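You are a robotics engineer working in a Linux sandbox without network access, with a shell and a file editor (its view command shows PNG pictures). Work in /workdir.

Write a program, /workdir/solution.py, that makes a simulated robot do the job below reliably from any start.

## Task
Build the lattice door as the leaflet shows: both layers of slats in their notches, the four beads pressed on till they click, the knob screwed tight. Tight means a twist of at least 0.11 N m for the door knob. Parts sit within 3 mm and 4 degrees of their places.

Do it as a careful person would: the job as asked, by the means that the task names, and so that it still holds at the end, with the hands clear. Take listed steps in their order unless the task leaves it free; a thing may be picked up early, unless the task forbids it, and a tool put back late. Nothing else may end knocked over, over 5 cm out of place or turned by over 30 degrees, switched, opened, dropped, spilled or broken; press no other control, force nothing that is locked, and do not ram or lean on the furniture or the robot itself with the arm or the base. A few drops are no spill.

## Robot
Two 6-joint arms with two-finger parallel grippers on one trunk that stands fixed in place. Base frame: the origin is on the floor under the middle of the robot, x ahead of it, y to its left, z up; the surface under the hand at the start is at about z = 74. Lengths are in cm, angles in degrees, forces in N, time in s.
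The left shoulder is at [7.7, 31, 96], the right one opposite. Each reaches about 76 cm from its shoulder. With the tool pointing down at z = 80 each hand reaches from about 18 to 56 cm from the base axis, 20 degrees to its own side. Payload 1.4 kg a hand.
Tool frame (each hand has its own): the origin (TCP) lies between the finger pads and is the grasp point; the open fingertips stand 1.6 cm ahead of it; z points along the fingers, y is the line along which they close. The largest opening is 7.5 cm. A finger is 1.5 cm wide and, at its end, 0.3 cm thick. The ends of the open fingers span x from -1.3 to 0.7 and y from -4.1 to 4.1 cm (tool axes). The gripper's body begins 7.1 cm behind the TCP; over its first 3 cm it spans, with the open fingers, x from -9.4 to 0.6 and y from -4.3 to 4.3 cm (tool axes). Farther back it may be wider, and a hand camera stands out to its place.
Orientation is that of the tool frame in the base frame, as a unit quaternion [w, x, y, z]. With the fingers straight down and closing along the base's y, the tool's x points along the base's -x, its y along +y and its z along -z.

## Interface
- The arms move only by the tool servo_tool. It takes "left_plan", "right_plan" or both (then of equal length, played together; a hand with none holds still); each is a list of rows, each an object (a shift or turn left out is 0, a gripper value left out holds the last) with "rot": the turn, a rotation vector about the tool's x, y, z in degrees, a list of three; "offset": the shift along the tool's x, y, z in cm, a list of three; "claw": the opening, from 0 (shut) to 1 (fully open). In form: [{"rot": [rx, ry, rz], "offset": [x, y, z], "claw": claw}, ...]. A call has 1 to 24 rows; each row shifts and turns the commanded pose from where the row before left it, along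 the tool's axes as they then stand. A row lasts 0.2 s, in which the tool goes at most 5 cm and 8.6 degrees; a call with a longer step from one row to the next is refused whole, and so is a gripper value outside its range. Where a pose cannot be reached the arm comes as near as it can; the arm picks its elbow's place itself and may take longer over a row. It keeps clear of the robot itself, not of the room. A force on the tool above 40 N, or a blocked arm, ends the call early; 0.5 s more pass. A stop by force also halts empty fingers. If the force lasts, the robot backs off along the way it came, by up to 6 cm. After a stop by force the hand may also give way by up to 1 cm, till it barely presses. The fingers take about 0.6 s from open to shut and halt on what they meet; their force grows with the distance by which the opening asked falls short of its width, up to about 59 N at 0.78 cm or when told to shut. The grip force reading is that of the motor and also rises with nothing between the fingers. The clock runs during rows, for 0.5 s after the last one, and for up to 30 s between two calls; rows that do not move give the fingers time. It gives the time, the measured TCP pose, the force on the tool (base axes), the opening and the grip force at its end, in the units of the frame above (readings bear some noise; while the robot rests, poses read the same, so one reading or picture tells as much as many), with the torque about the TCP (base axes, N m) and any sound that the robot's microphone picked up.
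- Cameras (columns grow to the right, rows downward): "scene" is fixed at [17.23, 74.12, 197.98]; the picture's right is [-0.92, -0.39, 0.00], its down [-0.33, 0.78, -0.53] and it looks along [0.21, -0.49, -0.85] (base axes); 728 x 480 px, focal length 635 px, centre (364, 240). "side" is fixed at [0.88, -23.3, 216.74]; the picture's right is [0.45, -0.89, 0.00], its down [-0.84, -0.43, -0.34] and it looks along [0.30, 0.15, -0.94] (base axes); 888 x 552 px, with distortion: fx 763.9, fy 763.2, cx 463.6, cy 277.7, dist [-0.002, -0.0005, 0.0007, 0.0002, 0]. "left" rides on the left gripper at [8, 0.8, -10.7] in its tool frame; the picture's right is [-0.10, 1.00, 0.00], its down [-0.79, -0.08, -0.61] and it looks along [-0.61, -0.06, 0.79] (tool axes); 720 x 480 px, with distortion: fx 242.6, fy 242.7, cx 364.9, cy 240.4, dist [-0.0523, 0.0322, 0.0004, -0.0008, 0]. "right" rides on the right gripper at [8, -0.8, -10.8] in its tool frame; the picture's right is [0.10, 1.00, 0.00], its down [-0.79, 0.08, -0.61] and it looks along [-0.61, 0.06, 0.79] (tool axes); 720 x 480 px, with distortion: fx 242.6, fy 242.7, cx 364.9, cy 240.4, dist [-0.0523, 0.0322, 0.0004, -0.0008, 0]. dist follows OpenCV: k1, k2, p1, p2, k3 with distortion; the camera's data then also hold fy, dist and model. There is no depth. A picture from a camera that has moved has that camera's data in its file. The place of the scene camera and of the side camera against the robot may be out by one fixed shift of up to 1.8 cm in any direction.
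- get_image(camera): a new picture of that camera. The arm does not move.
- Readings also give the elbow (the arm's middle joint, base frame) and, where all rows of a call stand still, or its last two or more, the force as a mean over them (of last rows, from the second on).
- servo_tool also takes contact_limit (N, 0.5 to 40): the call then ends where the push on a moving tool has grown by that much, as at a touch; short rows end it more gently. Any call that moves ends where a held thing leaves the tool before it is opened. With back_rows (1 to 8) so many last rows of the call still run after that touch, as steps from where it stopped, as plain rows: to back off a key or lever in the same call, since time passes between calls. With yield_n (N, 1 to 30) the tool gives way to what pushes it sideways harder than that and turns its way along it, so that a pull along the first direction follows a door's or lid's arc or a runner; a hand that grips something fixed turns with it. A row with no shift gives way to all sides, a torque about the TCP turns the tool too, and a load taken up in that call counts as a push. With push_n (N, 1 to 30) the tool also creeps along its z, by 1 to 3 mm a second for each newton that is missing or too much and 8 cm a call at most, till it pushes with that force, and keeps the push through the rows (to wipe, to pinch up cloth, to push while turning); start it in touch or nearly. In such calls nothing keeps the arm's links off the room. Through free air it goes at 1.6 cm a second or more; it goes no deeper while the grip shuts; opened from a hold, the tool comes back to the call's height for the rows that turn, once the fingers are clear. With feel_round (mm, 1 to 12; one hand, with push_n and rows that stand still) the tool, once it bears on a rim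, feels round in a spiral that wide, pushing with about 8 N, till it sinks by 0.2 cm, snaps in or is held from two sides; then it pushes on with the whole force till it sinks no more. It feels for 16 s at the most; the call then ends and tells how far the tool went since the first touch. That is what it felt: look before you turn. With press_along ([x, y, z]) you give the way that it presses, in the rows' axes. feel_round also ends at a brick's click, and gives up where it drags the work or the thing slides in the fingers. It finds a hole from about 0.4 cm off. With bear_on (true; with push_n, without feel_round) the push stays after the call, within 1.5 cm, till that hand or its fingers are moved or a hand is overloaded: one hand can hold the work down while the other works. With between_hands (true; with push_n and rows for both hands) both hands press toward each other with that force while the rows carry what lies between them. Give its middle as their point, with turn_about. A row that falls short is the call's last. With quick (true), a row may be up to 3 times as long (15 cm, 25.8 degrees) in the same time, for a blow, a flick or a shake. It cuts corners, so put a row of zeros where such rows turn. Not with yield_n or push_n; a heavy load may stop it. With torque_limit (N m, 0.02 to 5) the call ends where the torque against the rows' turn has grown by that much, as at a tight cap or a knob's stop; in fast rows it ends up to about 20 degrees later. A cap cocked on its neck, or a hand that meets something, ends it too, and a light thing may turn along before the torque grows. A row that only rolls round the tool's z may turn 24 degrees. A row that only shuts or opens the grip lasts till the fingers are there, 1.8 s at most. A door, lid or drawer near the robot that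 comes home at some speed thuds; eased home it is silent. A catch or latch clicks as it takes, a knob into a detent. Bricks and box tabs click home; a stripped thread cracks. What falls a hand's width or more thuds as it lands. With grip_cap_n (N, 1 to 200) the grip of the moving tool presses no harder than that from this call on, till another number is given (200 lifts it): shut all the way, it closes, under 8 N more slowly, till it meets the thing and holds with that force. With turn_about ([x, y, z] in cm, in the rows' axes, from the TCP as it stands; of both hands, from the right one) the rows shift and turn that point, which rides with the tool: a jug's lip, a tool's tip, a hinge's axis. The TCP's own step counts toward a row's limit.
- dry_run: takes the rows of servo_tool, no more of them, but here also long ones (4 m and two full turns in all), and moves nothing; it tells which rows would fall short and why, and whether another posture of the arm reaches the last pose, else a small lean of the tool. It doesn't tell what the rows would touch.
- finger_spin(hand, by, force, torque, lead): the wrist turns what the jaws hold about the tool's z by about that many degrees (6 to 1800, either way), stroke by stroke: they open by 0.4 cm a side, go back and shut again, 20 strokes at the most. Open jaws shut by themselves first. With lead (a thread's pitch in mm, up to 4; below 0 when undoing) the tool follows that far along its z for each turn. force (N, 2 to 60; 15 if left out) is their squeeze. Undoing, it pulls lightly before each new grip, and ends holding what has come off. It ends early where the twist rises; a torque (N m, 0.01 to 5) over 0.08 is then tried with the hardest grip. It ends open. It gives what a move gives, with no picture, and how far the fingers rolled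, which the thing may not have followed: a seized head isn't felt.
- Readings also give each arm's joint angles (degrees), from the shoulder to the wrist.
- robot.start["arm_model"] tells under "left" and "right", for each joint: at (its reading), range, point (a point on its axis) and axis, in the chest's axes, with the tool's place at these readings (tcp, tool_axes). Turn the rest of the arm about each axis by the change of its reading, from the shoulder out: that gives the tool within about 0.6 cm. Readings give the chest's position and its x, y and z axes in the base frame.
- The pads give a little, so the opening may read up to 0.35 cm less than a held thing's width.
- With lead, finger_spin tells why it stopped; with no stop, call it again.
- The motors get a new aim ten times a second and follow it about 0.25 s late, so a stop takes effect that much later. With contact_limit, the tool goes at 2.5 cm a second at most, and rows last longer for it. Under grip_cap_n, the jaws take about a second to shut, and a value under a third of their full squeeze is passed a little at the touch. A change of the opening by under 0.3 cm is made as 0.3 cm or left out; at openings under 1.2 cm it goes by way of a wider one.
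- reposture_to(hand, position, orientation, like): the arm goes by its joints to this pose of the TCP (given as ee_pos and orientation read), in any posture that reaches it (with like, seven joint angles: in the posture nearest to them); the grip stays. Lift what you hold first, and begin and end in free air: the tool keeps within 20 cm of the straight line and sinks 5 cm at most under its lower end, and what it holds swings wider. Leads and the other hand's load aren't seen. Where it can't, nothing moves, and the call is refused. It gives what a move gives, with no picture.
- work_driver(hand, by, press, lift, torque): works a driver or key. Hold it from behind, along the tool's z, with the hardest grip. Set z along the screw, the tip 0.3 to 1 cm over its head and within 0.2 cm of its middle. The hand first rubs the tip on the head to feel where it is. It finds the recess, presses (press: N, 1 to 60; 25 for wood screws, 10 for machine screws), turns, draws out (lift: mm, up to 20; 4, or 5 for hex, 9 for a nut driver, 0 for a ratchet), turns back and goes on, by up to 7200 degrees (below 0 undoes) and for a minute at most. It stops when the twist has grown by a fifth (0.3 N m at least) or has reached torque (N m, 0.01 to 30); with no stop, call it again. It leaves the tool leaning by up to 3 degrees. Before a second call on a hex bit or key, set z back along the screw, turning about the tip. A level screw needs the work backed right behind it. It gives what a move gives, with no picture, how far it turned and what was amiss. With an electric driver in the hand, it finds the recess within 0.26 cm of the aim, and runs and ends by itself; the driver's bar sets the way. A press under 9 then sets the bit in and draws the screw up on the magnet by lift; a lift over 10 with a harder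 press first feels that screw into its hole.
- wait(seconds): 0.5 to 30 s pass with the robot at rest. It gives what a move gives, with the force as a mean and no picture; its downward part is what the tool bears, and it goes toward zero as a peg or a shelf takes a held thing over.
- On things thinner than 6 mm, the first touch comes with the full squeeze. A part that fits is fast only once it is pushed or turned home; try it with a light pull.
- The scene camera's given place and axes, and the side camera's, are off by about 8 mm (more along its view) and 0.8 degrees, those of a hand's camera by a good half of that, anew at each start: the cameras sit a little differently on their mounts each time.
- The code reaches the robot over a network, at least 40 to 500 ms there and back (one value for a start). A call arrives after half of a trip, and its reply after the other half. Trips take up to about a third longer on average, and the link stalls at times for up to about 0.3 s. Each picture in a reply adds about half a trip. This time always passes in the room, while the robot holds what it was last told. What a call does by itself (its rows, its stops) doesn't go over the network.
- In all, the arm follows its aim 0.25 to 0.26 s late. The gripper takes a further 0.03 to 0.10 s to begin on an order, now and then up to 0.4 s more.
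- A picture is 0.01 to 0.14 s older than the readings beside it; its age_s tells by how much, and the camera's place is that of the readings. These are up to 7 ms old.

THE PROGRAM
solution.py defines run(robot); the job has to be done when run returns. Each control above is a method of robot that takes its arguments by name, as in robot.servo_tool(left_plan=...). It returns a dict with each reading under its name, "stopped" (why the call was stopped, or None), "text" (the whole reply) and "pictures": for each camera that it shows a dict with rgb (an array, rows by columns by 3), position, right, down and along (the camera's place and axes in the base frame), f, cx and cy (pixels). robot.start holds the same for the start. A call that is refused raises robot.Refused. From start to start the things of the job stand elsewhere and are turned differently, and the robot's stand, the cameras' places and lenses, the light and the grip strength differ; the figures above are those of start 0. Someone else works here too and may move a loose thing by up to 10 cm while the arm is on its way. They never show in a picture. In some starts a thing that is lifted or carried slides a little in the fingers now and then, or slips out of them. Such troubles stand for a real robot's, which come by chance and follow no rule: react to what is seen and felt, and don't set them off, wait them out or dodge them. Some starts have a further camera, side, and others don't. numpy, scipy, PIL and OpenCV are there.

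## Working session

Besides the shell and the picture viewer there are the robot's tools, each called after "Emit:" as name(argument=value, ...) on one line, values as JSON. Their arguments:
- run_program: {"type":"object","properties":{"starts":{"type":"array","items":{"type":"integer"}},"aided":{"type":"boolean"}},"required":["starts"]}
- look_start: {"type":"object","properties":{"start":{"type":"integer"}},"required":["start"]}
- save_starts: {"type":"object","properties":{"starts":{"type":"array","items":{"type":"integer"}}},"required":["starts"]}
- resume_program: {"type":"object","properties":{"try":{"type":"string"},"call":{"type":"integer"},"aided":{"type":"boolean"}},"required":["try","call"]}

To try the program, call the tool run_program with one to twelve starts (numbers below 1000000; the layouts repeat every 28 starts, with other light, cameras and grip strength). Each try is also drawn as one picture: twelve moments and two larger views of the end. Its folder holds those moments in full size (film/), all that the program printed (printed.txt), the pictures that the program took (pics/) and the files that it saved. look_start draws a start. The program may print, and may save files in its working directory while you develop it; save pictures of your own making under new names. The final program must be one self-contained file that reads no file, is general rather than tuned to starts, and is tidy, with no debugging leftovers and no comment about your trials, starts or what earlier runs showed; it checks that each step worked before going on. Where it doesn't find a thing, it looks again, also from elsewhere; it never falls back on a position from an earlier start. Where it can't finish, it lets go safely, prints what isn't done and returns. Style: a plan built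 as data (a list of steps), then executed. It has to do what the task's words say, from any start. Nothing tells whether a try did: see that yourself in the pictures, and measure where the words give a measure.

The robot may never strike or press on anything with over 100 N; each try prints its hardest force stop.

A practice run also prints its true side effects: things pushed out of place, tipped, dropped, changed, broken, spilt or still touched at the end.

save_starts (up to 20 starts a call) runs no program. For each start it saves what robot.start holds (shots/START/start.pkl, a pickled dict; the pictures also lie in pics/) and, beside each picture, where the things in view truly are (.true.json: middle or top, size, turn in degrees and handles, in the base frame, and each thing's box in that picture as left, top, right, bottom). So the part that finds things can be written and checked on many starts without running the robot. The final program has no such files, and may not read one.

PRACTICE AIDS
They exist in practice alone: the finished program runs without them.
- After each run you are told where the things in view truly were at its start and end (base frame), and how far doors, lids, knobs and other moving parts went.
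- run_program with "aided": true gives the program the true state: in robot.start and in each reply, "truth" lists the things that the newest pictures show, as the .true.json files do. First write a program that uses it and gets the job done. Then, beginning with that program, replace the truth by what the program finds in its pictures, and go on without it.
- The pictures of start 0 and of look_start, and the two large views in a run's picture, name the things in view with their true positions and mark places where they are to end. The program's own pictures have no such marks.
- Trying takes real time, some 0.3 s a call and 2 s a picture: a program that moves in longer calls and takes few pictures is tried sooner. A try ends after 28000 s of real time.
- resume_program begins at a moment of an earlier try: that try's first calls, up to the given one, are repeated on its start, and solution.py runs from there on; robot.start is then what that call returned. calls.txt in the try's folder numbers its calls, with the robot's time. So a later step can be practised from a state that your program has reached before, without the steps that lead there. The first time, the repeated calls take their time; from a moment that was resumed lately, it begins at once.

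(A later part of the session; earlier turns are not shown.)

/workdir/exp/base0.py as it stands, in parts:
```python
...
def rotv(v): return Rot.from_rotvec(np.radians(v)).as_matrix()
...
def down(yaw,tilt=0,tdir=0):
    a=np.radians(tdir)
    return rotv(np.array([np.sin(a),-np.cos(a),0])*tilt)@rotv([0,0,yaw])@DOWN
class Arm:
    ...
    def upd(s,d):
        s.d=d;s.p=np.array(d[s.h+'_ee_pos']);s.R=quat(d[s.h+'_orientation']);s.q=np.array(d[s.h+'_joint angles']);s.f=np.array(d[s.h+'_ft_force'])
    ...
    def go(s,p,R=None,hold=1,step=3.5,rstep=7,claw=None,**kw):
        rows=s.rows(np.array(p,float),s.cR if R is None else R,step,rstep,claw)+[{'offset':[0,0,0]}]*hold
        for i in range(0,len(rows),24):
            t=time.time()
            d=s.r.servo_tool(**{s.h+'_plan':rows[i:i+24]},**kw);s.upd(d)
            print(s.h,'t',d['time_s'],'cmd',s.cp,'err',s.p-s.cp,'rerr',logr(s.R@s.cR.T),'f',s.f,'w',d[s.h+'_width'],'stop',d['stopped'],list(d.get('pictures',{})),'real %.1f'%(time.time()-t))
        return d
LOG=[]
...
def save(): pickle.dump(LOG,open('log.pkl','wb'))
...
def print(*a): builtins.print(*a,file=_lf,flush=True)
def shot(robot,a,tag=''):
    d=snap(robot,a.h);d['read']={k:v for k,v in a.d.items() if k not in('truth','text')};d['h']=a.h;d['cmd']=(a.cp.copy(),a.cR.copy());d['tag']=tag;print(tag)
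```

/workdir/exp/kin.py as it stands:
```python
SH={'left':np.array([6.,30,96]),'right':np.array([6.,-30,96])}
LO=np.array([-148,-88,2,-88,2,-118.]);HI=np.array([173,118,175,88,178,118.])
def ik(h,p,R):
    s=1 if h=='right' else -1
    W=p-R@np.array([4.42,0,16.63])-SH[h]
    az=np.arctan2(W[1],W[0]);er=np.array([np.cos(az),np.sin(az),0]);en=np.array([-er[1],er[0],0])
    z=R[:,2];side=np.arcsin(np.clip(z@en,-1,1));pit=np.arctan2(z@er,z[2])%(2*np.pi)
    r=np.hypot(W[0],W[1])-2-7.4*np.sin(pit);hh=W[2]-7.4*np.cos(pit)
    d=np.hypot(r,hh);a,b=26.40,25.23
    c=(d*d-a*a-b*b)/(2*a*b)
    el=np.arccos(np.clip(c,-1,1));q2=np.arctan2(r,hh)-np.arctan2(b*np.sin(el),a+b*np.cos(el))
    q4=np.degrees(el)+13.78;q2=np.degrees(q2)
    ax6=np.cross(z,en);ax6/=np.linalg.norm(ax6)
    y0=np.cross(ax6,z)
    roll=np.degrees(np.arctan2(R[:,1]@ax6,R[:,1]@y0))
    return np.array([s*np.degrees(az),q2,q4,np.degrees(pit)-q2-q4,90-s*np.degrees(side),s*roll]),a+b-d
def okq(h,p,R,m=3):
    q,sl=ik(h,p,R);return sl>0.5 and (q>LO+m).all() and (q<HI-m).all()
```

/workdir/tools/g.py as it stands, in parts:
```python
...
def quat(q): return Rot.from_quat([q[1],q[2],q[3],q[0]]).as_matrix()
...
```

```bash
cd /workdir; cat > tools/l1.py <<'E'
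from g import *
exec(open('exp/kin.py').read())
import glob
for i in range(28):
    s=pickle.load(open(f'shots/{i}/start.pkl','rb'))
    t=json.load(open(f'shots/{i}/pics/000_scene.true.json'))['things']
    if i%3==0:print(i,s['chest position'],s['chest axes'],s['left_ee_pos'],s['right_ee_pos'],t[0]['foot_top_z'],list(s['pictures']),[round(s['pictures'][h]['f'],1) for h in('left','right')],s['pictures']['left']['rgb'].shape)
print(s.keys()); print(s['arm_model']['left'])
p=s['pictures']['left'];print({k:v for k,v in p.items() if k!='rgb'})
for run in('005_start15','005_start27'):
    L=pickle.load(open(f'runs/{run}/log.pkl','rb'))
    for h in('left','right'):
        O=[d for d in L if d.get('h')==h]
        Q=np.array([ik(h,np.array(d['read'][h+'_ee_pos']),quat(d['read'][h+'_orientation']))[0] for d in O])
        C=np.array([ik(h,*d['cmd'])[0] for d in O])
        dq=np.diff(Q,axis=0);lag=(C-Q)[1:]
        print(run,h)
        for j in range(6):
            up=dq[:,j]>1;dn=dq[:,j]<-1
            print('  j',j,'up %.2f+-%.2f'%(lag[up,j].mean(),lag[up,j].std()),'dn %.2f+-%.2f'%(lag[dn,j].mean(),lag[dn,j].std()))
print(O[3]['read'])
E
python3 tools/l1.py
```

```text
0 [-0.0, 0.0, 96.02] [[1.0, 0.0, 0.0], [0.0, 1.0, 0.0], [0.0, 0.0, 1.0]] [26.98, 45.45, 101.28] [35.38, -17.58, 96.22] [74.0, 77.5] ['scene', 'right', 'left', 'side'] [242.6, 242.6] (480, 720, 3)
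3 [-0.01, -0.01, 95.99] [[1.0, 0.0004, 0.0], [-0.0004, 1.0, 0.0], [0.0, 0.0, 1.0]] [33.45, 27.29, 96.35] [30.27, -39.56, 96.1] [74.0, 77.5] ['scene', 'right', 'left', 'side'] [242.6, 242.6] (480, 720, 3)
6 [-0.01, -0.02, 96.0] [[1.0, 0.0, 0.0], [0.0, 1.0, 0.0], [0.0, 0.0, 1.0]] [30.57, 13.28, 96.3] [35.04, -18.2, 96.26] [74.0, 77.5] ['scene', 'right', 'left', 'side'] [242.6, 242.6] (480, 720, 3)
9 [0.0, -0.0, 96.01] [[1.0, 0.0, 0.0], [0.0, 1.0, 0.0], [0.0, 0.0, 1.0]] [28.48, 17.5, 101.08] [27.58, -44.6, 96.11] [74.0, 77.5] ['scene', 'right', 'left', 'side'] [242.6, 242.6] (480, 720, 3)
12 [0.01, 0.0, 95.99] [[1.0, 0.0, 0.0], [0.0, 1.0, 0.0], [0.0, 0.0, 1.0]] [28.91, 41.99, 99.85] [22.67, -50.45, 100.03] [74.0, 77.5] ['scene', 'right', 'left', 'side'] [242.6, 242.6] (480, 720, 3)
15 [-0.02, -0.01, 95.99] [[1.0, 0.0, 0.0], [0.0, 1.0, 0.0], [0.0, 0.0, 1.0]] [31.62, 23.51, 96.26] [27.05, -3.78, 99.5] [74.0, 77.5] ['scene', 'right', 'left', 'side'] [242.6, 242.6] (480, 720, 3)
18 [0.02, -0.02, 96.0] [[1.0, 0.0, 0.0], [0.0, 1.0, 0.0], [0.0, 0.0, 1.0]] [28.13, 43.98, 96.16] [24.13, -48.71, 96.21] [74.0, 77.5] ['scene', 'right', 'left', 'side'] [242.6, 242.6] (480, 720, 3)
21 [-0.01, 0.02, 96.01] [[1.0, 0.0004, 0.0], [-0.0004, 1.0, 0.0], [0.0, 0.0, 1.0]] [26.05, 46.58, 96.33] [26.46, -46.2, 96.25] [74.0, 77.5] ['scene', 'right', 'left', 'side'] [242.6, 242.6] (480, 720, 3)
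24 [0.0, -0.02, 96.02] [[1.0, 0.0, 0.0], [0.0, 1.0, 0.0], [0.0, 0.0, 1.0]] [23.22, 49.77, 96.13] [28.56, -42.66, 95.97] [74.0, 77.5] ['scene', 'right', 'left', 'side'] [242.6, 242.6] (480, 720, 3)
27 [-0.01, -0.01, 95.98] [[1.0, 0.0, 0.0], [0.0, 1.0, 0.0], [0.0, 0.0, 1.0]] [30.22, 14.11, 96.39] [31.86, -9.75, 96.36] [74.0, 77.5] ['scene', 'right', 'left', 'side'] [242.6, 242.6] (480, 720, 3)
dict_keys(['stopped', 'text', 'time_s', 'left_ee_pos', 'left_orientation', 'left_ft_force', 'left_ft_torque', 'left_width', 'left_finger_force', 'left_joint angles', 'left_elbow', 'right_ee_pos', 'right_orientation', 'right_ft_force', 'right_ft_torque', 'right_width', 'right_finger_force', 'right_joint angles', 'right_elbow', 'chest position', 'chest axes', 'pictures', 'arm_model'])
{'at': [28.91, 12.29, 0.0, 94.65, 73.19, 89.8, 28.97], 'range': [[-148.0, 173.0], [-88.0, 118.0], [0.0, 0.0], [2.0, 175.0], [-88.0, 88.0], [2.0, 178.0], [-118.0, 118.0]], 'point': [[6.0, 30.0, -4.09], [7.75, 29.03, 0.0], [7.75, 29.03, 0.0], [12.67, 26.31, 25.8], [34.71, 14.14, 24.4], [38.16, 12.24, 16.99], [34.69, 14.14, 13.47]], 'axis': [[0.0, 0.0, -1.0], [0.4835, 0.8754, 0.0], [0.0, 0.0, 0.0], [0.4835, 0.8754, 0.0], [0.4835, 0.8754, 0.0], [0.8754, -0.4835, -0.0023], [0.0037, 0.002, 1.0]], 'slides': [False, False, False, False, False, False, False], 'tcp': [30.24, 14.11, 0.38], 'tool_axes': [[-1.0, -0.001, 0.0037], [-0.001, 1.0, -0.002], [-0.0037, -0.002, -1.0]]}
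{'position': array([ 22.26,  14.98, 107.13]), 'right': array([ 0.1,  1. , -0. ]), 'down': array([ 0.79, -0.08,  0.61]), 'along': array([ 0.61, -0.06, -0.79]), 'f': 242.6, 'cx': 364.9, 'cy': 240.4, 'fy': 242.7, 'dist': array([-0.05,  0.03,  0.  , -0.  ,  0.  ]), 'model': 'radial', 'age_s': 0.023}
005_start15 left
  j 0 up 0.11+-0.17 dn -0.05+-0.09
  j 1 up 0.35+-0.22 dn -0.16+-0.36
  j 2 up 0.06+-0.47 dn -0.29+-0.27
  j 3 up 0.20+-0.23 dn -0.05+-0.34
  j 4 up 0.29+-0.13 dn -0.02+-0.15
  j 5 up 0.15+-0.19 dn -0.16+-0.15
005_start15 right
  j 0 up 0.15+-0.18 dn 0.04+-0.14
  j 1 up 0.25+-0.21 dn -0.25+-0.21
  j 2 up 0.14+-0.29 dn -0.16+-0.29
  j 3 up 0.16+-0.29 dn -0.03+-0.23
  j 4 up 0.18+-0.19 dn -0.11+-0.12
  j 5 up 0.24+-0.19 dn -0.18+-0.19
005_start27 left
  j 0 up 0.03+-0.12 dn -0.11+-0.12
  j 1 up 0.19+-0.38 dn -0.33+-0.20
  j 2 up 0.01+-0.28 dn -0.21+-0.55
  j 3 up 0.24+-0.34 dn 0.05+-0.28
  j 4 up 0.15+-0.18 dn -0.09+-0.18
  j 5 up 0.27+-0.24 dn -0.12+-0.18
005_start27 right
  j 0 up 0.03+-0.14 dn -0.07+-0.13
  j 1 up 0.02+-0.22 dn -0.27+-0.22
  j 2 up 0.19+-0.20 dn 0.14+-0.41
  j 3 up -0.24+-0.29 dn -0.26+-0.19
  j 4 up -0.15+-0.22 dn -0.40+-0.14
  j 5 up 0.13+-0.19 dn -0.11+-0.16
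{'stopped': None, 'time_s': 95.7, 'left_ee_pos': [28.06, 44.78, 93.91], 'left_orientation': [0.003, -0.258, 0.966, 0.001], 'left_ft_force': [-1.5, -1.5, -0.8], 'left_ft_torque': [-0.01, -0.03, 0.01], 'left_width': 7.49, 'left_finger_force': 0.1, 'left_joint angles': [-33.3, 8.6, 0.0, 104.6, 66.5, 90.0, -3.3], 'left_elbow': [10.98, 33.32, 122.1], 'right_ee_pos': [39.15, -13.76, 83.08], 'right_orientation': [-0.068, 0.845, -0.502, 0.171], 'right_ft_force': [-1.4, -0.7, 0.7], 'right_ft_torque': [0.0, 0.02, -0.02], 'right_width': 7.49, 'right_finger_force': 0.1, 'right_joint angles': [39.8, 21.0, 0.0, 121.8, 22.9, 105.8, -80.8], 'right_elbow': [14.79, -22.71, 120.6], "right joints allow a turn about the tool's z of": [210.0, -30.0], 'chest position': [-0.01, -0.01, 95.98], 'chest axes': [[1.0, 0.0, 0.0], [0.0, 1.0, 0.0], [0.0, 0.0, 1.0]], 'pictures': {}}
```

```bash
cd /workdir; cat > exp/e5.py <<'E'
def chain(h,q):
    s=1 if h=='right' else -1
    R=np.eye(3);p=SH[h].copy()
    for a,ang,off in(([0,0,s],q[0],[0,0,0]),([0,1,0],q[1],[2,0,0]),([0,1,0],q[2]-13.78,[0,0,26.4]),([0,1,0],q[3]+13.78,[0,0,25.23]),([s,0,0],q[4]-90,[0,0,7.4]),([0,0,s],q[5],[0,0,0])):
        p=p+R@off;R=R@rotv(np.array(a)*ang)
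    return p+R@[4.42,0,16.63],R
REC=[]
def rec(a,tag,pic=False):
    q=ik(a.h,a.p,a.R)[0];c=ik(a.h,a.cp,a.cR)[0]
    REC.append((tag,a.h,c,q,a.p.copy(),a.cp.copy(),a.d['time_s']))
    if pic: shot(a.r,a,tag)
    return q,c
def run(robot):
    LOG.append(robot.start)
    L=Arm(robot,'left');R=Arm(robot,'right')
    R.go([28,-45,94],down(-30))
    for n,(p,Rm) in enumerate((((36,0,79),down(-45,10,-45)),((45,-5,79),down(-45,30,-45)),((40,8,79),down(0)))):
        L.go(np.array(p)+[0,0,6],Rm);L.go(p,Rm,hold=1);rec(L,f'{n} arrive')
        for i in range(3):
            L.go(L.cp,hold=2);rec(L,f'{n} rest')
        qt=ik('left',np.array(p,float),Rm)[0]
        for i in range(5):
            q,c=rec(L,f'{n} iter');L.go(*chain('left',c+qt-q),hold=2)
        rec(L,f'{n} iter')
        for amp in(.6,1.2):
            rows=[]
            for i in range(10):
                rows+=L.rows(*chain('left',qt+amp*(1-i/10)*(-1)**i*np.array([.5,.7,1,1.3,1.3,1.3])))+[{'offset':[0,0,0]}]
            rows+=L.rows(*chain('left',qt))+[{'offset':[0,0,0]}]*2
            L.upd(robot.servo_tool(left_plan=rows));rec(L,f'{n} dither{amp}')
        for d in (1,2,3,4,5,4,3,2,1,0,-1,-2,-3,-4,-5,-4,-3,-2,-1,0):
            L.go(*chain('left',qt+d*.15*np.array([1,-1,1,1,1,1])),hold=2);rec(L,f'{n} stair',pic=n<2)
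        L.go(np.array(p)+[0,0,6],Rm)
    L.go([30,30,90],down(0))
    for y in(55,30,10,0):
      for yaw in(0,90):
        for z in(75.5,80,86):
            cp,cR=L.cp.copy(),L.cR.copy()
            rows=L.rows(np.array([34,y,z]),down(yaw),100,200)
            for x in range(32,8,-2): rows+=L.rows(np.array([x,y,z]),down(yaw))
            L.cp,L.cR=cp,cR
            d=robot.dry_run(left_plan=rows);print('DRY',y,yaw,z,[okq('left',np.array([x,y,z]),down(yaw),0)*1 for x in range(34,8,-2)],d['text'])
    pickle.dump(REC,open('rec.pkl','wb'));save()
E
cat exp/base0.py exp/kin.py exp/e5.py > solution.py
```

```text
(no output)
```

Emit:
run_program(starts=[15], aided=true)

```text
start 15: the program crashed; ended at 70 s after 66 calls; force stops 0; side effects: none; picture: runs/008_start15/film.png
truly, at the start (base frame, cm): door frame middle [34.3, 0.2, 75.8], turned -89.0 degrees; long slat middle [38.8, 17.6, 74.4], turned 1.0 degrees; medium slat middle [41.4, 24.3, 74.4], turned -1.0 degrees; medium slat middle [39.0, 28.5, 74.4], turned 0.0 degrees; short slat middle [22.9, 31.7, 74.4], turned 97.0 degrees; short slat middle [59.2, 32.2, 74.4], turned 173.0 degrees; long slat middle [30.2, -19.1, 74.4], turned -178.0 degrees; medium slat middle [36.4, -23.7, 74.4], turned 4.0 degrees; medium slat middle [34.1, -28.6, 74.4], turned -2.0 degrees; short slat middle [56.7, -50.8, 74.4], turned -27.0 degrees; short slat middle [52.4, -30.1, 74.4], turned 12.0 degrees; long bead middle [41.1, 39.2, 74.5], turned 177.0 degrees; short bead middle [33.3, 54.2, 74.5], turned 140.0 degrees; long bead middle [36.2, -38.3, 74.5], turned 0.0 degrees; short bead middle [43.4, -43.0, 74.5], turned -88.0 degrees; door knob middle [21.8, 43.4, 75.2], turned 179.0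 degrees
truly, at the end (base frame, cm): door frame middle [34.3, 0.2, 75.8], turned -89.0 degrees; long slat middle [38.8, 17.6, 74.4], turned 1.0 degrees; medium slat middle [41.4, 24.3, 74.4], turned -1.0 degrees; medium slat middle [39.0, 28.5, 74.4], turned 0.0 degrees; short slat middle [22.9, 31.7, 74.4], turned 97.0 degrees; short slat middle [59.2, 32.2, 74.4], turned 173.0 degrees; long slat middle [30.2, -19.1, 74.4], turned -178.0 degrees; medium slat middle [36.4, -23.7, 74.4], turned 4.0 degrees; medium slat middle [34.1, -28.6, 74.4], turned -2.0 degrees; short slat middle [56.7, -50.8, 74.4], turned -27.0 degrees; short slat middle [52.4, -30.1, 74.4], turned 12.0 degrees; long bead middle [41.1, 39.2, 74.5], turned 177.0 degrees; short bead middle [33.3, 54.2, 74.5], turned 140.0 degrees; long bead middle [36.2, -38.3, 74.5], turned 0.0 degrees; short bead middle [43.4, -43.0, 74.5], turned -88.0 degrees; door knob middle [21.8, 43.4, 75.2], turned 179.0 degrees
Traceback (most recent call last):
  File "solution.py", line 89, in run
    L.upd(robot.servo_tool(left_plan=rows));rec(L,f'{n} dither{amp}')
          ~~~~~~~~~~~~~~~~^^^^^^^^^^^^^^^^
Refused: the rows must be a list of 1 to 24 entries
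```

```bash
cd /workdir; grep -v '^pic' runs/008_start15/log.txt | cut -c1-150 | head -40
```

```text
right t 3.2 cmd [ 28. -45.  94.] err [0.02 0.1  0.03] rerr [-0.11  0.03  0.09] f [-1.5  1.4 -0.4] w 7.5 stop None [] real 2.7
left t 5.5 cmd [36.  0. 85.] err [-0.02  0.21  0.09] rerr [-0.22  0.05  0.4 ] f [-5.7  6.5 -0.2] w 7.5 stop None [] real 1.7
left t 6.7 cmd [36.  0. 79.] err [-0.04  0.1   0.23] rerr [-0.26 -0.07  0.25] f [-0.1  0.9  0.1] w 7.5 stop None [] real 1.3
left t 7.9 cmd [36.  0. 79.] err [-0.04  0.1   0.23] rerr [-0.26 -0.07  0.25] f [-1.   1.1 -0.3] w 7.5 stop None [] real 0.9
left t 9.0 cmd [36.  0. 79.] err [-0.04  0.1   0.23] rerr [-0.26 -0.07  0.25] f [-0.3  0.4  0.6] w 7.5 stop None [] real 0.9
left t 10.2 cmd [36.  0. 79.] err [-0.04  0.1   0.23] rerr [-0.26 -0.07  0.25] f [-0.9  1.1  0.2] w 7.5 stop None [] real 0.7
left t 11.4 cmd [36.04 -0.1  78.77] err [-0.06  0.13  0.09] rerr [0.   0.13 0.16] f [-0.7  1.1  0. ] w 7.5 stop None [] real 1.0
left t 12.5 cmd [36.06 -0.13 78.91] err [-0.08  0.12 -0.16] rerr [0.02 0.06 0.07] f [ 0.3  0.1 -0.1] w 7.5 stop None [] real 1.3
left t 13.7 cmd [36.08 -0.12 79.16] err [-0.05  0.15 -0.23] rerr [0.23 0.16 0.08] f [ 0.   0.2 -1. ] w 7.5 stop None [] real 0.8
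left t 14.9 cmd [36.05 -0.15 79.23] err [-0.06  0.16 -0.29] rerr [0.48 0.37 0.14] f [ 0.4  0.6 -1.7] w 7.5 stop None [] real 1.1
left t 16.0 cmd [36.06 -0.16 79.29] err [-0.01  0.14 -0.15] rerr [ 0.11 -0.03  0.15] f [ 1.8 -1.2 -1.4] w 7.5 stop None [] real 1.1
left t 27.7 cmd [35.86  0.02 79.05] err [ 0.05  0.05 -0.03] rerr [-0.14  0.03  0.13] f [ 0.8 -1.2  0.4] w 7.5 stop None [] real 1.2
0 stair
left t 29.0 cmd [35.73  0.05 79.1 ] err [ 0.    0.16 -0.2 ] rerr [-0.09  0.28  0.  ] f [ 0.4 -0.6 -1.3] w 7.5 stop None [] real 0.8
0 stair
left t 30.2 cmd [35.59  0.08 79.15] err [ 0.03  0.15 -0.11] rerr [0.19 0.19 0.01] f [ 0.   0.7 -0.6] w 7.5 stop None [] real 0.8
0 stair
left t 31.5 cmd [35.46  0.1  79.19] err [ 0.    0.05 -0.16] rerr [ 0.04  0.28 -0.01] f [ 1.6 -0.9 -0.2] w 7.5 stop None [] real 1.2
0 stair
left t 32.7 cmd [35.32  0.13 79.24] err [-0.01  0.1  -0.2 ] rerr [-0.16  0.27 -0.03] f [ 1.2 -0.6 -0.3] w 7.5 stop None [] real 0.7
0 stair
left t 34.0 cmd [35.46  0.1  79.19] err [-0.1   0.14 -0.14] rerr [0.03 0.29 0.09] f [-0.8  0.3 -0.1] w 7.5 stop None [] real 1.0
0 stair
left t 35.2 cmd [35.59  0.08 79.15] err [-0.03 -0.02  0.07] rerr [-0.12  0.07  0.11] f [-1.6  0.7  0.7] w 7.5 stop None [] real 1.0
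0 stair
left t 36.5 cmd [35.73  0.05 79.1 ] err [-0.11  0.02  0.12] rerr [ 0.03 -0.01  0.14] f [-0.6  1.1  0.1] w 7.5 stop None [] real 0.8
0 stair
left t 37.8 cmd [35.86  0.02 79.05] err [ 0.03 -0.12  0.2 ] rerr [-0.02 -0.27  0.16] f [-0.6 -0.6  0. ] w 7.5 stop None [] real 1.1
0 stair
left t 39.0 cmd [36. -0. 79.] err [ 0.08 -0.07  0.2 ] rerr [-0.3  -0.18  0.26] f [-0.5 -0.5  0.3] w 7.5 stop None [] real 1.2
0 stair
left t 40.3 cmd [36.14 -0.02 78.95] err [ 0.04 -0.08  0.16] rerr [-0.11 -0.15  0.28] f [-1.7  1.2  0.5] w 7.5 stop None [] real 1.0
0 stair
left t 41.5 cmd [36.27 -0.05 78.9 ] err [ 0.04 -0.04  0.13] rerr [ 0.19 -0.18  0.32] f [-1.9  1.7  0.3] w 7.5 stop None [] real 0.9
0 stair
left t 42.8 cmd [36.41 -0.07 78.86] err [ 0.08 -0.05  0.18] rerr [-0.07 -0.1   0.05] f [-0.5 -0.5 -0.5] w 7.5 stop None [] real 1.1
0 stair
left t 44.0 cmd [36.55 -0.09 78.81] err [0.04 0.03 0.14] rerr [ 0.12 -0.08  0.08] f [-1.3  1.4  0.3] w 7.5 stop None [] real 0.9
0 stair
left t 45.3 cmd [36.69 -0.12 78.76] err [ 0.01 -0.04  0.16] rerr [-0.24 -0.19  0.08] f [0.3 0.4 1.6] w 7.5 stop None [] real 0.8
```

```bash
cd /workdir; sed -i "s/np.array(\[.5,.7,1,1.3,1.3,1.3\])))+/np.array([.5,.7,-1,1.3,1.3,1.3])),5,8.5)+/" exp/e5.py; grep -n "1.3,1.3" exp/e5.py; sed -i 's/for amp in(.6,1.2)/for amp in(.6,1.0)/' exp/e5.py; cat exp/base0.py exp/kin.py exp/e5.py > solution.py
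```

```text
28:                rows+=L.rows(*chain('left',qt+amp*(1-i/10)*(-1)**i*np.array([.5,.7,-1,1.3,1.3,1.3])),5,8.5)+[{'offset':[0,0,0]}]
```

Emit:
run_program(starts=[15], aided=true)

```text
start 15: the program ran to its end; ended at 153 s after 165 calls; force stops 0; side effects: none; picture: runs/009_start15/film.png
truly, at the start (base frame, cm): door frame middle [34.3, 0.2, 75.8], turned -89.0 degrees; long slat middle [38.8, 17.6, 74.4], turned 1.0 degrees; medium slat middle [41.4, 24.3, 74.4], turned -1.0 degrees; medium slat middle [39.0, 28.5, 74.4], turned 0.0 degrees; short slat middle [22.9, 31.7, 74.4], turned 97.0 degrees; short slat middle [59.2, 32.2, 74.4], turned 173.0 degrees; long slat middle [30.2, -19.1, 74.4], turned -178.0 degrees; medium slat middle [36.4, -23.7, 74.4], turned 4.0 degrees; medium slat middle [34.1, -28.6, 74.4], turned -2.0 degrees; short slat middle [56.7, -50.8, 74.4], turned -27.0 degrees; short slat middle [52.4, -30.1, 74.4], turned 12.0 degrees; long bead middle [41.1, 39.2, 74.5], turned 177.0 degrees; short bead middle [33.3, 54.2, 74.5], turned 140.0 degrees; long bead middle [36.2, -38.3, 74.5], turned 0.0 degrees; short bead middle [43.4, -43.0, 74.5], turned -88.0 degrees; door knob middle [21.8, 43.4, 75.2], turned 179.0 degrees
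truly, at the end (base frame, cm): door frame middle [34.3, 0.2, 75.8], turned -89.0 degrees; long slat middle [38.8, 17.6, 74.4], turned 1.0 degrees; medium slat middle [41.4, 24.3, 74.4], turned -1.0 degrees; medium slat middle [39.0, 28.5, 74.4], turned 0.0 degrees; short slat middle [22.9, 31.7, 74.4], turned 97.0 degrees; short slat middle [59.2, 32.2, 74.4], turned 173.0 degrees; long slat middle [30.2, -19.1, 74.4], turned -178.0 degrees; medium slat middle [36.4, -23.7, 74.4], turned 4.0 degrees; medium slat middle [34.1, -28.6, 74.4], turned -2.0 degrees; short slat middle [56.7, -50.8, 74.4], turned -27.0 degrees; short slat middle [52.4, -30.1, 74.4], turned 12.0 degrees; long bead middle [41.1, 39.2, 74.5], turned 177.0 degrees; short bead middle [33.3, 54.2, 74.5], turned 140.0 degrees; long bead middle [36.2, -38.3, 74.5], turned 0.0 degrees; short bead middle [43.4, -43.0, 74.5], turned -88.0 degrees; door knob middle [21.8, 43.4, 75.2], turned 179.0 degrees
```

```bash
cd /workdir; cat > tools/l2.py <<'E'
from g import *
import sys
for tag,h,c,q,p,cp,t in pickle.load(open(sys.argv[1]+'/rec.pkl','rb')): print(tag.ljust(12),'c',c,'q-c',q-c,'dp',p-cp)
E
python3 tools/l2.py runs/009_start15 | cut -c1-140 | head -64; grep DRY runs/009_start15/log.txt | cut -c1-400
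```

```text
0 arrive     c [45.   43.68 87.63 38.69 90.    0.  ] q-c [-0.07 -0.69  0.64 -0.28 -0.05  0.2 ] dp [-0.04  0.07  0.24]
0 rest       c [45.   43.68 87.63 38.69 90.    0.  ] q-c [-0.07 -0.69  0.64 -0.28 -0.05  0.2 ] dp [-0.04  0.07  0.24]
0 rest       c [45.   43.68 87.63 38.69 90.    0.  ] q-c [-0.07 -0.69  0.64 -0.28 -0.05  0.2 ] dp [-0.04  0.07  0.24]
0 rest       c [45.   43.68 87.63 38.69 90.    0.  ] q-c [-0.07 -0.69  0.64 -0.28 -0.05  0.2 ] dp [-0.04  0.07  0.24]
0 iter       c [45.   43.68 87.63 38.69 90.    0.  ] q-c [-0.07 -0.69  0.64 -0.28 -0.05  0.2 ] dp [-0.04  0.07  0.24]
0 iter       c [45.07 44.37 86.99 38.97 90.05 -0.2 ] q-c [-0.06 -0.69  0.91 -0.55  0.11  0.2 ] dp [-0.05  0.14  0.13]
0 iter       c [45.06 44.37 86.72 39.25 89.89 -0.2 ] q-c [-0.05 -0.23  0.06  0.06  0.19  0.26] dp [0.05 0.05 0.14]
0 iter       c [45.05 43.91 87.56 38.63 89.81 -0.26] q-c [-0.01  0.22 -0.23  0.12  0.25 -0.01] dp [ 0.07  0.04 -0.07]
0 iter       c [45.01 43.46 87.85 38.57 89.75  0.01] q-c [-0.03  0.32  0.17 -0.23  0.1  -0.22] dp [-0.03  0.12 -0.29]
0 iter       c [45.03 43.36 87.46 38.92 89.9   0.22] q-c [-0.08  0.28  0.39 -0.28 -0.03 -0.11] dp [-0.11  0.19 -0.35]
0 dither0.6  c [45.   43.68 87.63 38.69 90.   -0.  ] q-c [-0.01 -0.03  0.12  0.02  0.13  0.14] dp [-0.03  0.08 -0.03]
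0 dither1.0  c [45.   43.68 87.63 38.69 90.   -0.  ] q-c [-0.08 -0.09 -0.21  0.23 -0.05  0.09] dp [ 0.07 -0.02  0.15]
0 stair      c [45.15 43.53 87.78 38.84 90.15  0.15] q-c [-0.16  0.01  0.11 -0.09 -0.18 -0.1 ] dp [ 0.03  0.08 -0.05]
0 stair      c [45.3  43.38 87.93 38.99 90.3   0.3 ] q-c [-0.29  0.21  0.18 -0.25 -0.31 -0.24] dp [ 0.05  0.15 -0.22]
0 stair      c [45.45 43.23 88.08 39.14 90.45  0.45] q-c [-0.16  0.25 -0.11  0.12 -0.04 -0.25] dp [ 0.05  0.13 -0.14]
0 stair      c [45.6  43.08 88.23 39.29 90.6   0.6 ] q-c [-0.27  0.22  0.06 -0.05 -0.23 -0.35] dp [ 0.05  0.17 -0.17]
0 stair      c [45.75 42.93 88.38 39.44 90.75  0.75] q-c [-0.35  0.09  0.46 -0.47 -0.37 -0.43] dp [ 0.05  0.21 -0.24]
0 stair      c [45.6  43.08 88.23 39.29 90.6   0.6 ] q-c [-0.19 -0.06  0.51 -0.33 -0.17 -0.28] dp [-0.04  0.2  -0.15]
0 stair      c [45.45 43.23 88.08 39.14 90.45  0.45] q-c [-0.11 -0.19  0.1  -0.15 -0.07 -0.24] dp [0.1  0.01 0.09]
0 stair      c [45.3  43.38 87.93 38.99 90.3   0.3 ] q-c [-0.02 -0.37  0.29 -0.17  0.02  0.  ] dp [0.01 0.02 0.14]
0 stair      c [45.15 43.53 87.78 38.84 90.15  0.15] q-c [ 0.02 -0.28  0.11  0.07  0.15  0.04] dp [0.01 0.04 0.15]
0 stair      c [45.   43.68 87.63 38.69 90.   -0.  ] q-c [-0.14 -0.22  0.02  0.13 -0.06  0.02] dp [0.06 0.06 0.15]
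0 stair      c [44.85 43.83 87.48 38.54 89.85 -0.15] q-c [ 0.01 -0.21 -0.    0.28  0.09  0.17] dp [-0.04  0.04  0.15]
0 stair      c [44.7  43.98 87.33 38.39 89.7  -0.3 ] q-c [ 0.03 -0.06 -0.28  0.46  0.26  0.19] dp [0.03 0.03 0.16]
0 stair      c [44.55 44.13 87.18 38.24 89.55 -0.45] q-c [-0.05 -0.19 -0.06  0.17  0.15  0.24] dp [0.06 0.03 0.15]
0 stair      c [44.4  44.28 87.03 38.09 89.4  -0.6 ] q-c [-0.07 -0.1  -0.13  0.41  0.23  0.23] dp [0.02 0.11 0.12]
0 stair      c [44.25 44.43 86.88 37.94 89.25 -0.75] q-c [ 0.13 -0.2   0.27 -0.03  0.24  0.18] dp [-0.1   0.04  0.04]
0 stair      c [44.4  44.28 87.03 38.09 89.4  -0.6 ] q-c [ 0.04 -0.15  0.29 -0.37  0.13 -0.06] dp [ 0.02 -0.01 -0.01]
0 stair      c [44.55 44.13 87.18 38.24 89.55 -0.45] q-c [-0.07  0.02  0.26 -0.13 -0.24 -0.26] dp [-0.08  0.08 -0.12]
0 stair      c [44.7  43.98 87.33 38.39 89.7  -0.3 ] q-c [-0.17  0.2  -0.05 -0.1  -0.26 -0.22] dp [ 0.06  0.04 -0.12]
0 stair      c [44.85 43.83 87.48 38.54 89.85 -0.15] q-c [-0.04  0.28 -0.09 -0.01 -0.   -0.38] dp [ 0.02  0.05 -0.16]
0 stair      c [45.   43.68 87.63 38.69 90.   -0.  ] q-c [-0.16  0.4  -0.2  -0.06 -0.15  0.01] dp [ 0.08  0.03 -0.2 ]
1 arrive     c [41.62 48.46 82.39 19.19 88.31 -2.93] q-c [ 0.05 -0.53  0.47 -0.18  0.42  0.25] dp [0.   0.08 0.24]
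1 rest       c [41.62 48.46 82.39 19.19 88.31 -2.93] q-c [ 0.04 -0.54  0.49 -0.19  0.42  0.25] dp [0.   0.09 0.24]
1 rest       c [41.62 48.46 82.39 19.19 88.31 -2.93] q-c [-0.01 -0.5   0.38 -0.06  0.25  0.24] dp [0.   0.09 0.24]
1 rest       c [41.62 48.46 82.39 19.19 88.31 -2.93] q-c [-0.01 -0.49  0.39 -0.08  0.25  0.24] dp [0.   0.09 0.23]
1 iter       c [41.62 48.46 82.39 19.19 88.31 -2.93] q-c [-0.01 -0.49  0.39 -0.08  0.25  0.24] dp [0.   0.09 0.23]
1 iter       c [41.63 48.95 82.   19.27 88.06 -3.17] q-c [ 0.05 -0.4   0.3   0.06  0.62  0.3 ] dp [0.01 0.14 0.18]
1 iter       c [41.57 48.86 82.09 19.13 87.69 -3.23] q-c [ 0.02 -0.34  0.27  0.09  0.67  0.09] dp [0.04 0.19 0.14]
1 iter       c [41.6  48.8  82.12 19.11 87.64 -3.02] q-c [ 0.03 -0.28  0.16  0.16  0.63 -0.06] dp [0.05 0.17 0.14]
1 iter       c [41.59 48.75 82.23 19.03 87.68 -2.87] q-c [-0.01 -0.25  0.14 -0.12  0.56 -0.17] dp [0.15 0.11 0.16]
1 iter       c [41.62 48.71 82.25 19.31 87.75 -2.76] q-c [ 0.01 -0.21  0.08 -0.28  0.41 -0.06] dp [ 0.17 -0.    0.18]
1 dither0.6  c [41.62 48.46 82.39 19.19 88.31 -2.93] q-c [-0.04 -0.17  0.11 -0.16  0.07  0.  ] dp [0.07 0.01 0.11]
1 dither1.0  c [41.62 48.46 82.39 19.19 88.31 -2.93] q-c [-0.08 -0.12 -0.    0.14  0.01  0.13] dp [0.03 0.06 0.09]
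1 stair      c [41.77 48.31 82.54 19.34 88.46 -2.78] q-c [-0.11  0.07 -0.28  0.07 -0.08  0.07] dp [ 0.14 -0.02  0.08]
1 stair      c [41.92 48.16 82.69 19.49 88.61 -2.63] q-c [-0.21  0.13 -0.02 -0.28 -0.27 -0.12] dp [ 0.15  0.03 -0.06]
1 stair      c [42.07 48.01 82.84 19.64 88.76 -2.48] q-c [-0.09  0.16 -0.13  0.25 -0.03 -0.18] dp [ 0.01  0.11 -0.1 ]
1 stair      c [42.22 47.86 82.99 19.79 88.91 -2.33] q-c [-0.1   0.34 -0.36  0.15 -0.14 -0.3 ] dp [ 0.09  0.01 -0.13]
1 stair      c [42.37 47.71 83.14 19.94 89.06 -2.18] q-c [-0.17  0.43 -0.42  0.08 -0.29 -0.38] dp [ 0.14  0.01 -0.16]
1 stair      c [42.22 47.86 82.99 19.79 88.91 -2.33] q-c [-0.08  0.25 -0.26  0.25 -0.17 -0.28] dp [ 0.02  0.04 -0.11]
1 stair      c [42.07 48.01 82.84 19.64 88.76 -2.48] q-c [-0.    0.1  -0.32  0.25 -0.02 -0.09] dp [ 0.05 -0.04  0.05]
1 stair      c [41.92 48.16 82.69 19.49 88.61 -2.63] q-c [ 0.08 -0.06 -0.19  0.42  0.1   0.  ] dp [-0.06 -0.01  0.09]
1 stair      c [41.77 48.31 82.54 19.34 88.46 -2.78] q-c [ 0.13 -0.14  0.03 -0.17  0.33  0.21] dp [ 0.04 -0.09  0.13]
1 stair      c [41.62 48.46 82.39 19.19 88.31 -2.93] q-c [ 0.15 -0.23  0.04  0.06  0.41  0.25] dp [-0.01 -0.04  0.17]
1 stair      c [41.47 48.61 82.24 19.04 88.16 -3.08] q-c [ 0.09 -0.32  0.28 -0.29  0.14 -0.  ] dp [-0.   -0.06  0.17]
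1 stair      c [41.32 48.76 82.09 18.89 88.01 -3.23] q-c [ 0.04 -0.33  0.08  0.07  0.21  0.07] dp [0.03 0.   0.24]
1 stair      c [41.17 48.91 81.94 18.74 87.86 -3.38] q-c [ 0.19 -0.22 -0.13  0.21  0.4   0.22] dp [-0.01 -0.1   0.23]
1 stair      c [41.02 49.06 81.79 18.59 87.71 -3.53] q-c [ 0.28 -0.22 -0.19  0.31  0.58  0.41] dp [-0.04 -0.13  0.25]
1 stair      c [40.87 49.21 81.64 18.44 87.56 -3.68] q-c [ 0.07 -0.14 -0.3   0.25  0.1   0.12] dp [ 0.06 -0.12  0.25]
1 stair      c [41.02 49.06 81.79 18.59 87.71 -3.53] q-c [-0.03 -0.01 -0.41  0.08 -0.03  0.01] dp [ 0.18 -0.13  0.22]
1 stair      c [41.17 48.91 81.94 18.74 87.86 -3.38] q-c [-0.09  0.09  0.   -0.55 -0.02 -0.09] dp [ 0.2  -0.07 -0.  ]
1 stair      c [41.32 48.76 82.09 18.89 88.01 -3.23] q-c [-0.18  0.17  0.06 -0.97 -0.12 -0.24] dp [ 0.33 -0.09 -0.04]
1 stair      c [41.47 48.61 82.24 19.04 88.16 -3.08] q-c [-0.27  0.01  0.06 -0.53 -0.02  0.06] dp [0.29 0.06 0.04]
1 stair      c [41.62 48.46 82.39 19.19 88.31 -2.93] q-c [-0.29  0.17 -0.09 -0.7  -0.11  0.02] dp [ 0.37 -0.01 -0.  ]
DRY 55 0 75.5 [np.int64(1), np.int64(1), np.int64(1), np.int64(1), np.int64(1), np.int64(1), np.int64(1), np.int64(1), np.int64(1), np.int64(1), np.int64(1), np.int64(1), np.int64(1)] every row is in reach
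DRY 55 0 80 [np.int64(1), np.int64(1), np.int64(1), np.int64(1), np.int64(1), np.int64(1), np.int64(1), np.int64(1), np.int64(1), np.int64(1), np.int64(1), np.int64(1), np.int64(1)] every row is in reach
DRY 55 0 86 [np.int64(1), np.int64(1), np.int64(1), np.int64(1), np.int64(1), np.int64(1), np.int64(1), np.int64(1), np.int64(1), np.int64(1), np.int64(1), np.int64(1), np.int64(1)] every row is in reach
DRY 55 90 75.5 [np.int64(1), np.int64(1), np.int64(1), np.int64(1), np.int64(1), np.int64(1), np.int64(1), np.int64(1), np.int64(1), np.int64(1), np.int64(1), np.int64(1), np.int64(1)] every row is in reach
DRY 55 90 80 [np.int64(1), np.int64(1), np.int64(1), np.int64(1), np.int64(1), np.int64(1), np.int64(1), np.int64(1), np.int64(1), np.int64(1), np.int64(1), np.int64(1), np.int64(1)] every row is in reach
DRY 55 90 86 [np.int64(1), np.int64(1), np.int64(1), np.int64(1), np.int64(1), np.int64(1), np.int64(1), np.int64(1), np.int64(1), np.int64(1), np.int64(1), np.int64(1), np.int64(1)] every row is in reach
DRY 30 0 75.5 [np.int64(1), np.int64(1), np.int64(1), np.int64(1), np.int64(1), np.int64(1), np.int64(1), np.int64(1), np.int64(1), np.int64(1), np.int64(1), np.int64(1), np.int64(0)] left hand would fall short: row 8, 9, 10, 11, 12, 13 (row 8: the arm would meet the robot's body; short by 0.5 cm and 0.0 degrees; no clear posture reaches the last pose from here)
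DRY 30 0 80 [np.int64(1), np.int64(1), np.int64(1), np.int64(1), np.int64(1), np.int64(1), np.int64(1), np.int64(1), np.int64(1), np.int64(1), np.int64(1), np.int64(1), np.int64(1)] left hand would fall short: row 8, 9, 10, 11, 12, 13 (row 8: the arm would meet the robot's body; short by 1.6 cm and 0.0 degrees; no clear posture reaches the last pose from here)
DRY 30 0 86 [np.int64(1), np.int64(1), np.int64(1), np.int64(1), np.int64(1), np.int64(1), np.int64(1), np.int64(1), np.int64(1), np.int64(1), np.int64(1), np.int64(1), np.int64(1)] left hand would fall short: row 7, 8, 9, 10, 11, 12, 13 (row 7: the arm would meet the robot's body; short by 0.6 cm and 0.0 degrees; no clear posture reaches the last pose from here)
DRY 30 90 75.5 [np.int64(1), np.int64(1), np.int64(1), np.int64(1), np.int64(1), np.int64(1), np.int64(1), np.int64(1), np.int64(1), np.int64(1), np.int64(0), np.int64(0), np.int64(0)] left hand would fall short: row 7, 8, 9, 10, 11, 12, 13 (row 7: the arm would meet the robot's body; short by 0.9 cm and 0.0 degrees; no clear posture reaches the last pose from here)
DRY 30 90 80 [np.int64(1), np.int64(1), np.int64(1), np.int64(1), np.int64(1), np.int64(1), np.int64(1), np.int64(1), np.int64(1), np.int64(1), np.int64(1), np.int64(1), np.int64(1)] left hand would fall short: row 7, 8, 9, 10, 11, 12, 13 (row 7: the arm would meet the robot's body; short by 0.8 cm and 0.0 degrees; no clear posture reaches the last pose from here)
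DRY 30 90 86 [np.int64(1), np.int64(1), np.int64(1), np.int64(1), np.int64(1), np.int64(1), np.int64(1), np.int64(1), np.int64(1), np.int64(1), np.int64(1), np.int64(1), np.int64(1)] left hand would fall short: row 8, 9, 10, 11, 12, 13 (row 8: the arm would meet the robot's body; short by 0.7 cm and 0.0 degrees; no clear posture reaches the last pose from here)
DRY 10 0 75.5 [np.int64(1), np.int64(1), np.int64(1), np.int64(1), np.int64(1), np.int64(1), np.int64(1), np.int64(1), np.int64(1), np.int64(1), np.int64(1), np.int64(1), np.int64(1)] left hand would fall short: row 10, 11, 12, 13 (row 10: the arm would meet the robot's body; short by 1.0 cm and 0.0 degrees; no clear posture reaches the last pose from here)
DRY 10 0 80 [np.int64(1), np.int64(1), np.int64(1), np.int64(1), np.int64(1), np.int64(1), np.int64(1), np.int64(1), np.int64(1), np.int64(1), np.int64(1), np.int64(1), np.int64(1)] left hand would fall short: row 10, 11, 12, 13 (row 10: the arm would meet the robot's body; short by 1.0 cm and 0.0 degrees; no clear posture reaches the last pose from here)
DRY 10 0 86 [np.int64(1), np.int64(1), np.int64(1), np.int64(1), np.int64(1), np.int64(1), np.int64(1), np.int64(1), np.int64(1), np.int64(1), np.int64(1), np.int64(1), np.int64(1)] left hand would fall short: row 10, 11, 12, 13 (row 10: the arm would meet the robot's body; short by 1.0 cm and 0.0 degrees; no clear posture reaches the last pose from here)
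DRY 10 90 75.5 [np.int64(0), np.int64(0), np.int64(0), np.int64(0), np.int64(0), np.int64(0), np.int64(0), np.int64(0), np.int64(0), np.int64(0), np.int64(0), np.int64(0), np.int64(0)] left hand would fall short: row 2, 3, 4, 5, 6, 7, 8, 9, 10, 11, 12, 13 (row 2: joint 6 at its end (1 is at the shoulder); short by 1.7 cm and 1.0 degrees; no clear posture reaches the last pose from here)
DRY 10 90 80 [np.int64(0), np.int64(0), np.int64(0), np.int64(0), np.int64(0), np.int64(0), np.int64(0), np.int64(0), np.int64(0), np.int64(0), np.int64(0), np.int64(0), np.int64(0)] left hand would fall short: row 2, 3, 4, 5, 6, 7, 8, 9, 10, 11, 12, 13 (row 2: joint 6 at its end (1 is at the shoulder); short by 1.7 cm and 1.0 degrees; no clear posture reaches the last pose from here)
DRY 10 90 86 [np.int64(0), np.int64(0), np.int64(0), np.int64(0), np.int64(0), np.int64(0), np.int64(0), np.int64(0), np.int64(0), np.int64(0), np.int64(0), np.int64(0), np.int64(0)] left hand would fall short: row 2, 3, 4, 5, 6, 7, 8, 9, 10, 11, 12, 13 (row 2: joint 6 at its end (1 is at the shoulder); short by 1.7 cm and 1.0 degrees; no clear posture reaches the last pose from here)
DRY 0 0 75.5 [np.int64(1), np.int64(1), np.int64(1), np.int64(1), np.int64(1), np.int64(1), np.int64(1), np.int64(1), np.int64(1), np.int64(1), np.int64(1), np.int64(1), np.int64(1)] left hand would fall short: row 10, 11, 12, 13 (row 10: the arm would meet the robot's body; short by 1.2 cm and 0.0 degrees; no clear posture reaches the last pose from here)
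DRY 0 0 80 [np.int64(1), np.int64(1), np.int64(1), np.int64(1), np.int64(1), np.int64(1), np.int64(1), np.int64(1), np.int64(1), np.int64(1), np.int64(1), np.int64(1), np.int64(1)] left hand would fall short: row 10, 11, 12, 13 (row 10: the arm would meet the robot's body; short by 1.2 cm and 0.0 degrees; no clear posture reaches the last pose from here)
DRY 0 0 86 [np.int64(1), np.int64(1), np.int64(1), np.int64(1), np.int64(1), np.int64(1), np.int64(1), np.int64(1), np.int64(1), np.int64(1), np.int64(1), np.int64(1), np.int64(1)] left hand would fall short: row 10, 11, 12, 13 (row 10: the arm would meet the robot's body; short by 1.2 cm and 0.0 degrees; no clear posture reaches the last pose from here)
DRY 0 90 75.5 [np.int64(0), np.int64(0), np.int64(0), np.int64(0), np.int64(0), np.int64(0), np.int64(0), np.int64(0), np.int64(0), np.int64(0), np.int64(0), np.int64(0), np.int64(0)] left hand would fall short: row 1, 2, 3, 4, 5, 6, 7, 8, 9, 10, 11, 12, 13 (row 1: joint 6 at its end (1 is at the shoulder); short by 3.8 cm and 10.0 degrees; no clear posture reaches the last pose from here)
DRY 0 90 80 [np.int64(0), np.int64(0), np.int64(0), np.int64(0), np.int64(0), np.int64(0), np.int64(0), np.int64(0), np.int64(0), np.int64(0), np.int64(0), np.int64(0), np.int64(0)] left hand would fall short: row 1, 2, 3, 4, 5, 6, 7, 8, 9, 10, 11, 12, 13 (row 1: joint 6 at its end (1 is at the shoulder); short by 3.6 cm and 10.0 degrees; no clear posture reaches the last pose from here)
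DRY 0 90 86 [np.int64(0), np.int64(0), np.int64(0), np.int64(0), np.int64(0), np.int64(0), np.int64(0), np.int64(0), np.int64(0), np.int64(0), np.int64(0), np.int64(0), np.int64(0)] left hand would fall short: row 1, 2, 3, 4, 5, 6, 7, 8, 9, 10, 11, 12, 13 (row 1: joint 6 at its end (1 is at the shoulder); short by 3.5 cm and 10.0 degrees; no clear posture reaches the last pose from here)
```

```bash
cd /workdir; python3 tools/a1.py v/fits3_1.6.pkl | cut -c1-230; cat tools/tab.py | head -40
```

```text
005_start15 left 21 X [  7.97   0.74 -10.72] chk 3.552713678800501e-15
   (0, 0) rms [0.7  0.81 0.83 0.15 0.11 0.15] off [-0.72  0.66 -0.11  1.31  1.08  2.44] cam [-0.19 -0.01 -0.12  0.16 -0.09 -0.06] F [-0.13 -0.13  0.26] 
         g [0. 0. 0. 0. 0. 0.] bl [0. 0. 0. 0. 0. 0.]
   (1, 0) rms [0.62 0.71 0.81 0.11 0.11 0.14] off [-0.71  0.13 -0.46  1.42  1.08  2.41] cam [-0.19 -0.   -0.    0.15 -0.08 -0.06] F [-0.16 -0.15  0.23] 
         g [0.   0.03 0.08 0.76 0.11 0.77] bl [0. 0. 0. 0. 0. 0.]
   (1, 1) rms [0.6  0.63 0.8  0.12 0.11 0.13] off [-0.71  0.16 -0.49  1.4   1.07  2.46] cam [-0.18  0.01 -0.02  0.14 -0.08 -0.07] F [-0.16 -0.16  0.29] 
         g [0.   0.04 0.08 0.72 0.35 0.68] bl [-0.06 -0.02  0.01 -0.01  0.05 -0.09]
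005_start15 right 20 X [  7.98  -0.77 -10.8 ] chk 1.0658141036401503e-14
   (0, 0) rms [0.82 0.56 0.76 0.13 0.19 0.15] off [-1.18  0.31  0.36  1.   -1.03 -1.03] cam [ 0.5   0.04 -0.31 -0.25 -0.39 -0.03] F [ 0.17 -0.33 -0.93] 
         g [0. 0. 0. 0. 0. 0.] bl [0. 0. 0. 0. 0. 0.]
   (1, 0) rms [0.79 0.53 0.65 0.12 0.19 0.15] off [-1.21  0.04  0.58  1.34 -1.07 -0.98] cam [ 0.51  0.04 -0.11 -0.22 -0.36 -0.03] F [ 0.16 -0.3  -1.01] 
         g [ 0.    0.02 -0.12  0.88  1.36 -0.17] bl [0. 0. 0. 0. 0. 0.]
   (1, 1) rms [0.84 0.46 0.56 0.12 0.18 0.14] off [-1.25  0.42  0.31  1.4  -1.08 -1.07] cam [ 0.49  0.05 -0.12 -0.21 -0.39 -0.04] F [ 0.14 -0.23 -0.99] 
         g [ 0.   -0.01 -0.1   0.85  1.44 -0.23] bl [-0.1   0.07  0.03 -0.02  0.01 -0.02]
005_start27 left 21 X [  8.01   0.81 -10.74] chk 2.842170943040401e-14
   (0, 0) rms [0.91 0.88 1.41 0.2  0.14 0.15] off [ 0.03  0.37  0.29 -0.57  0.42 -1.03] cam [ 0.03 -0.69 -0.49  0.32 -0.41  0.1 ] F [-0.    0.    0.12] 
         g [0. 0. 0. 0. 0. 0.] bl [0. 0. 0. 0. 0. 0.]
   (1, 0) rms [0.88 0.8  1.32 0.17 0.14 0.15] off [ 0.02 -0.46  0.29 -0.5   0.4  -1.06] cam [ 0.03 -0.68 -0.37  0.27 -0.39  0.1 ] F [ 0.03 -0.03  0.1 ] 
         g [ 0.    0.06  0.02  0.61 -0.09  0.82] bl [0. 0. 0. 0. 0. 0.]
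   (1, 1) rms [0.77 0.73 1.27 0.16 0.13 0.16] off [ 0.05 -0.41 -0.68 -0.39  0.42 -1.  ] cam [ 0.04 -0.63 -0.38  0.26 -0.38  0.1 ] F [ 0.01 -0.01  0.09] 
         g [-0.    0.07  0.17  0.42 -0.22  0.66] bl [-0.1  -0.11 -0.14 -0.09 -0.04 -0.05]
005_start27 right 24 X [  7.97  -0.79 -10.79] chk 1.0658141036401503e-14
   (0, 0) rms [1.15 0.84 1.46 0.33 0.27 0.22] off [ 0.73  0.13  1.24  0.19  2.96 -1.94] cam [ 0.37  0.01 -0.54 -0.19 -0.35 -0.05] F [0.77 0.33 0.43] 
         g [0. 0. 0. 0. 0. 0.] bl [0. 0. 0. 0. 0. 0.]
   (1, 0) rms [1.17 0.97 1.12 0.41 0.27 0.21] off [ 0.7   0.09  3.23  0.67  2.94 -1.96] cam [ 0.39 -0.01 -0.33 -0.14 -0.33 -0.05] F [0.68 0.32 0.42] 
         g [ 0.    0.01 -0.54  0.94  0.39  0.28] bl [0. 0. 0. 0. 0. 0.]
   (1, 1) rms [1.09 0.94 1.01 0.41 0.26 0.2 ] off [ 0.64  0.4   2.87  0.83  2.95 -1.89] cam [ 0.37 -0.02 -0.33 -0.13 -0.35 -0.05] F [0.57 0.25 0.31] 
         g [ 0.    0.   -0.55  0.93  0.27 -0.  ] bl [-0.2   0.02  0.08  0.02 -0.01 -0.03]
from g import *
tiles=[]
for s in range(28):
    d=pickle.load(open(f'shots/{s}/start.pkl','rb'));p=d['pictures']['side']
    S=2.2;X,Y=np.meshgrid(np.arange(115,5,-1/S),np.arange(100,-100,-1/S),indexing='ij')
    uv=proj(p,ap(inv(campose(p)),np.stack([X,Y,X*0+74],-1))).astype(np.float32)
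    im=cv2.remap(p['rgb'][...,::-1],uv[...,0],uv[...,1],cv2.INTER_LINEAR)
    for x in (20,30,70,80): cv2.line(im,(0,int((115-x)*S)),(im.shape[1],int((115-x)*S)),(255,255,0),1)
    cv2.putText(im,str(s),(5,20),0,0.7,(255,255,255),2);tiles.append(im)
cv2.imwrite('v/a.png',np.vstack([np.hstack(tiles[i*4:i*4+4]) for i in range(7)]))
```

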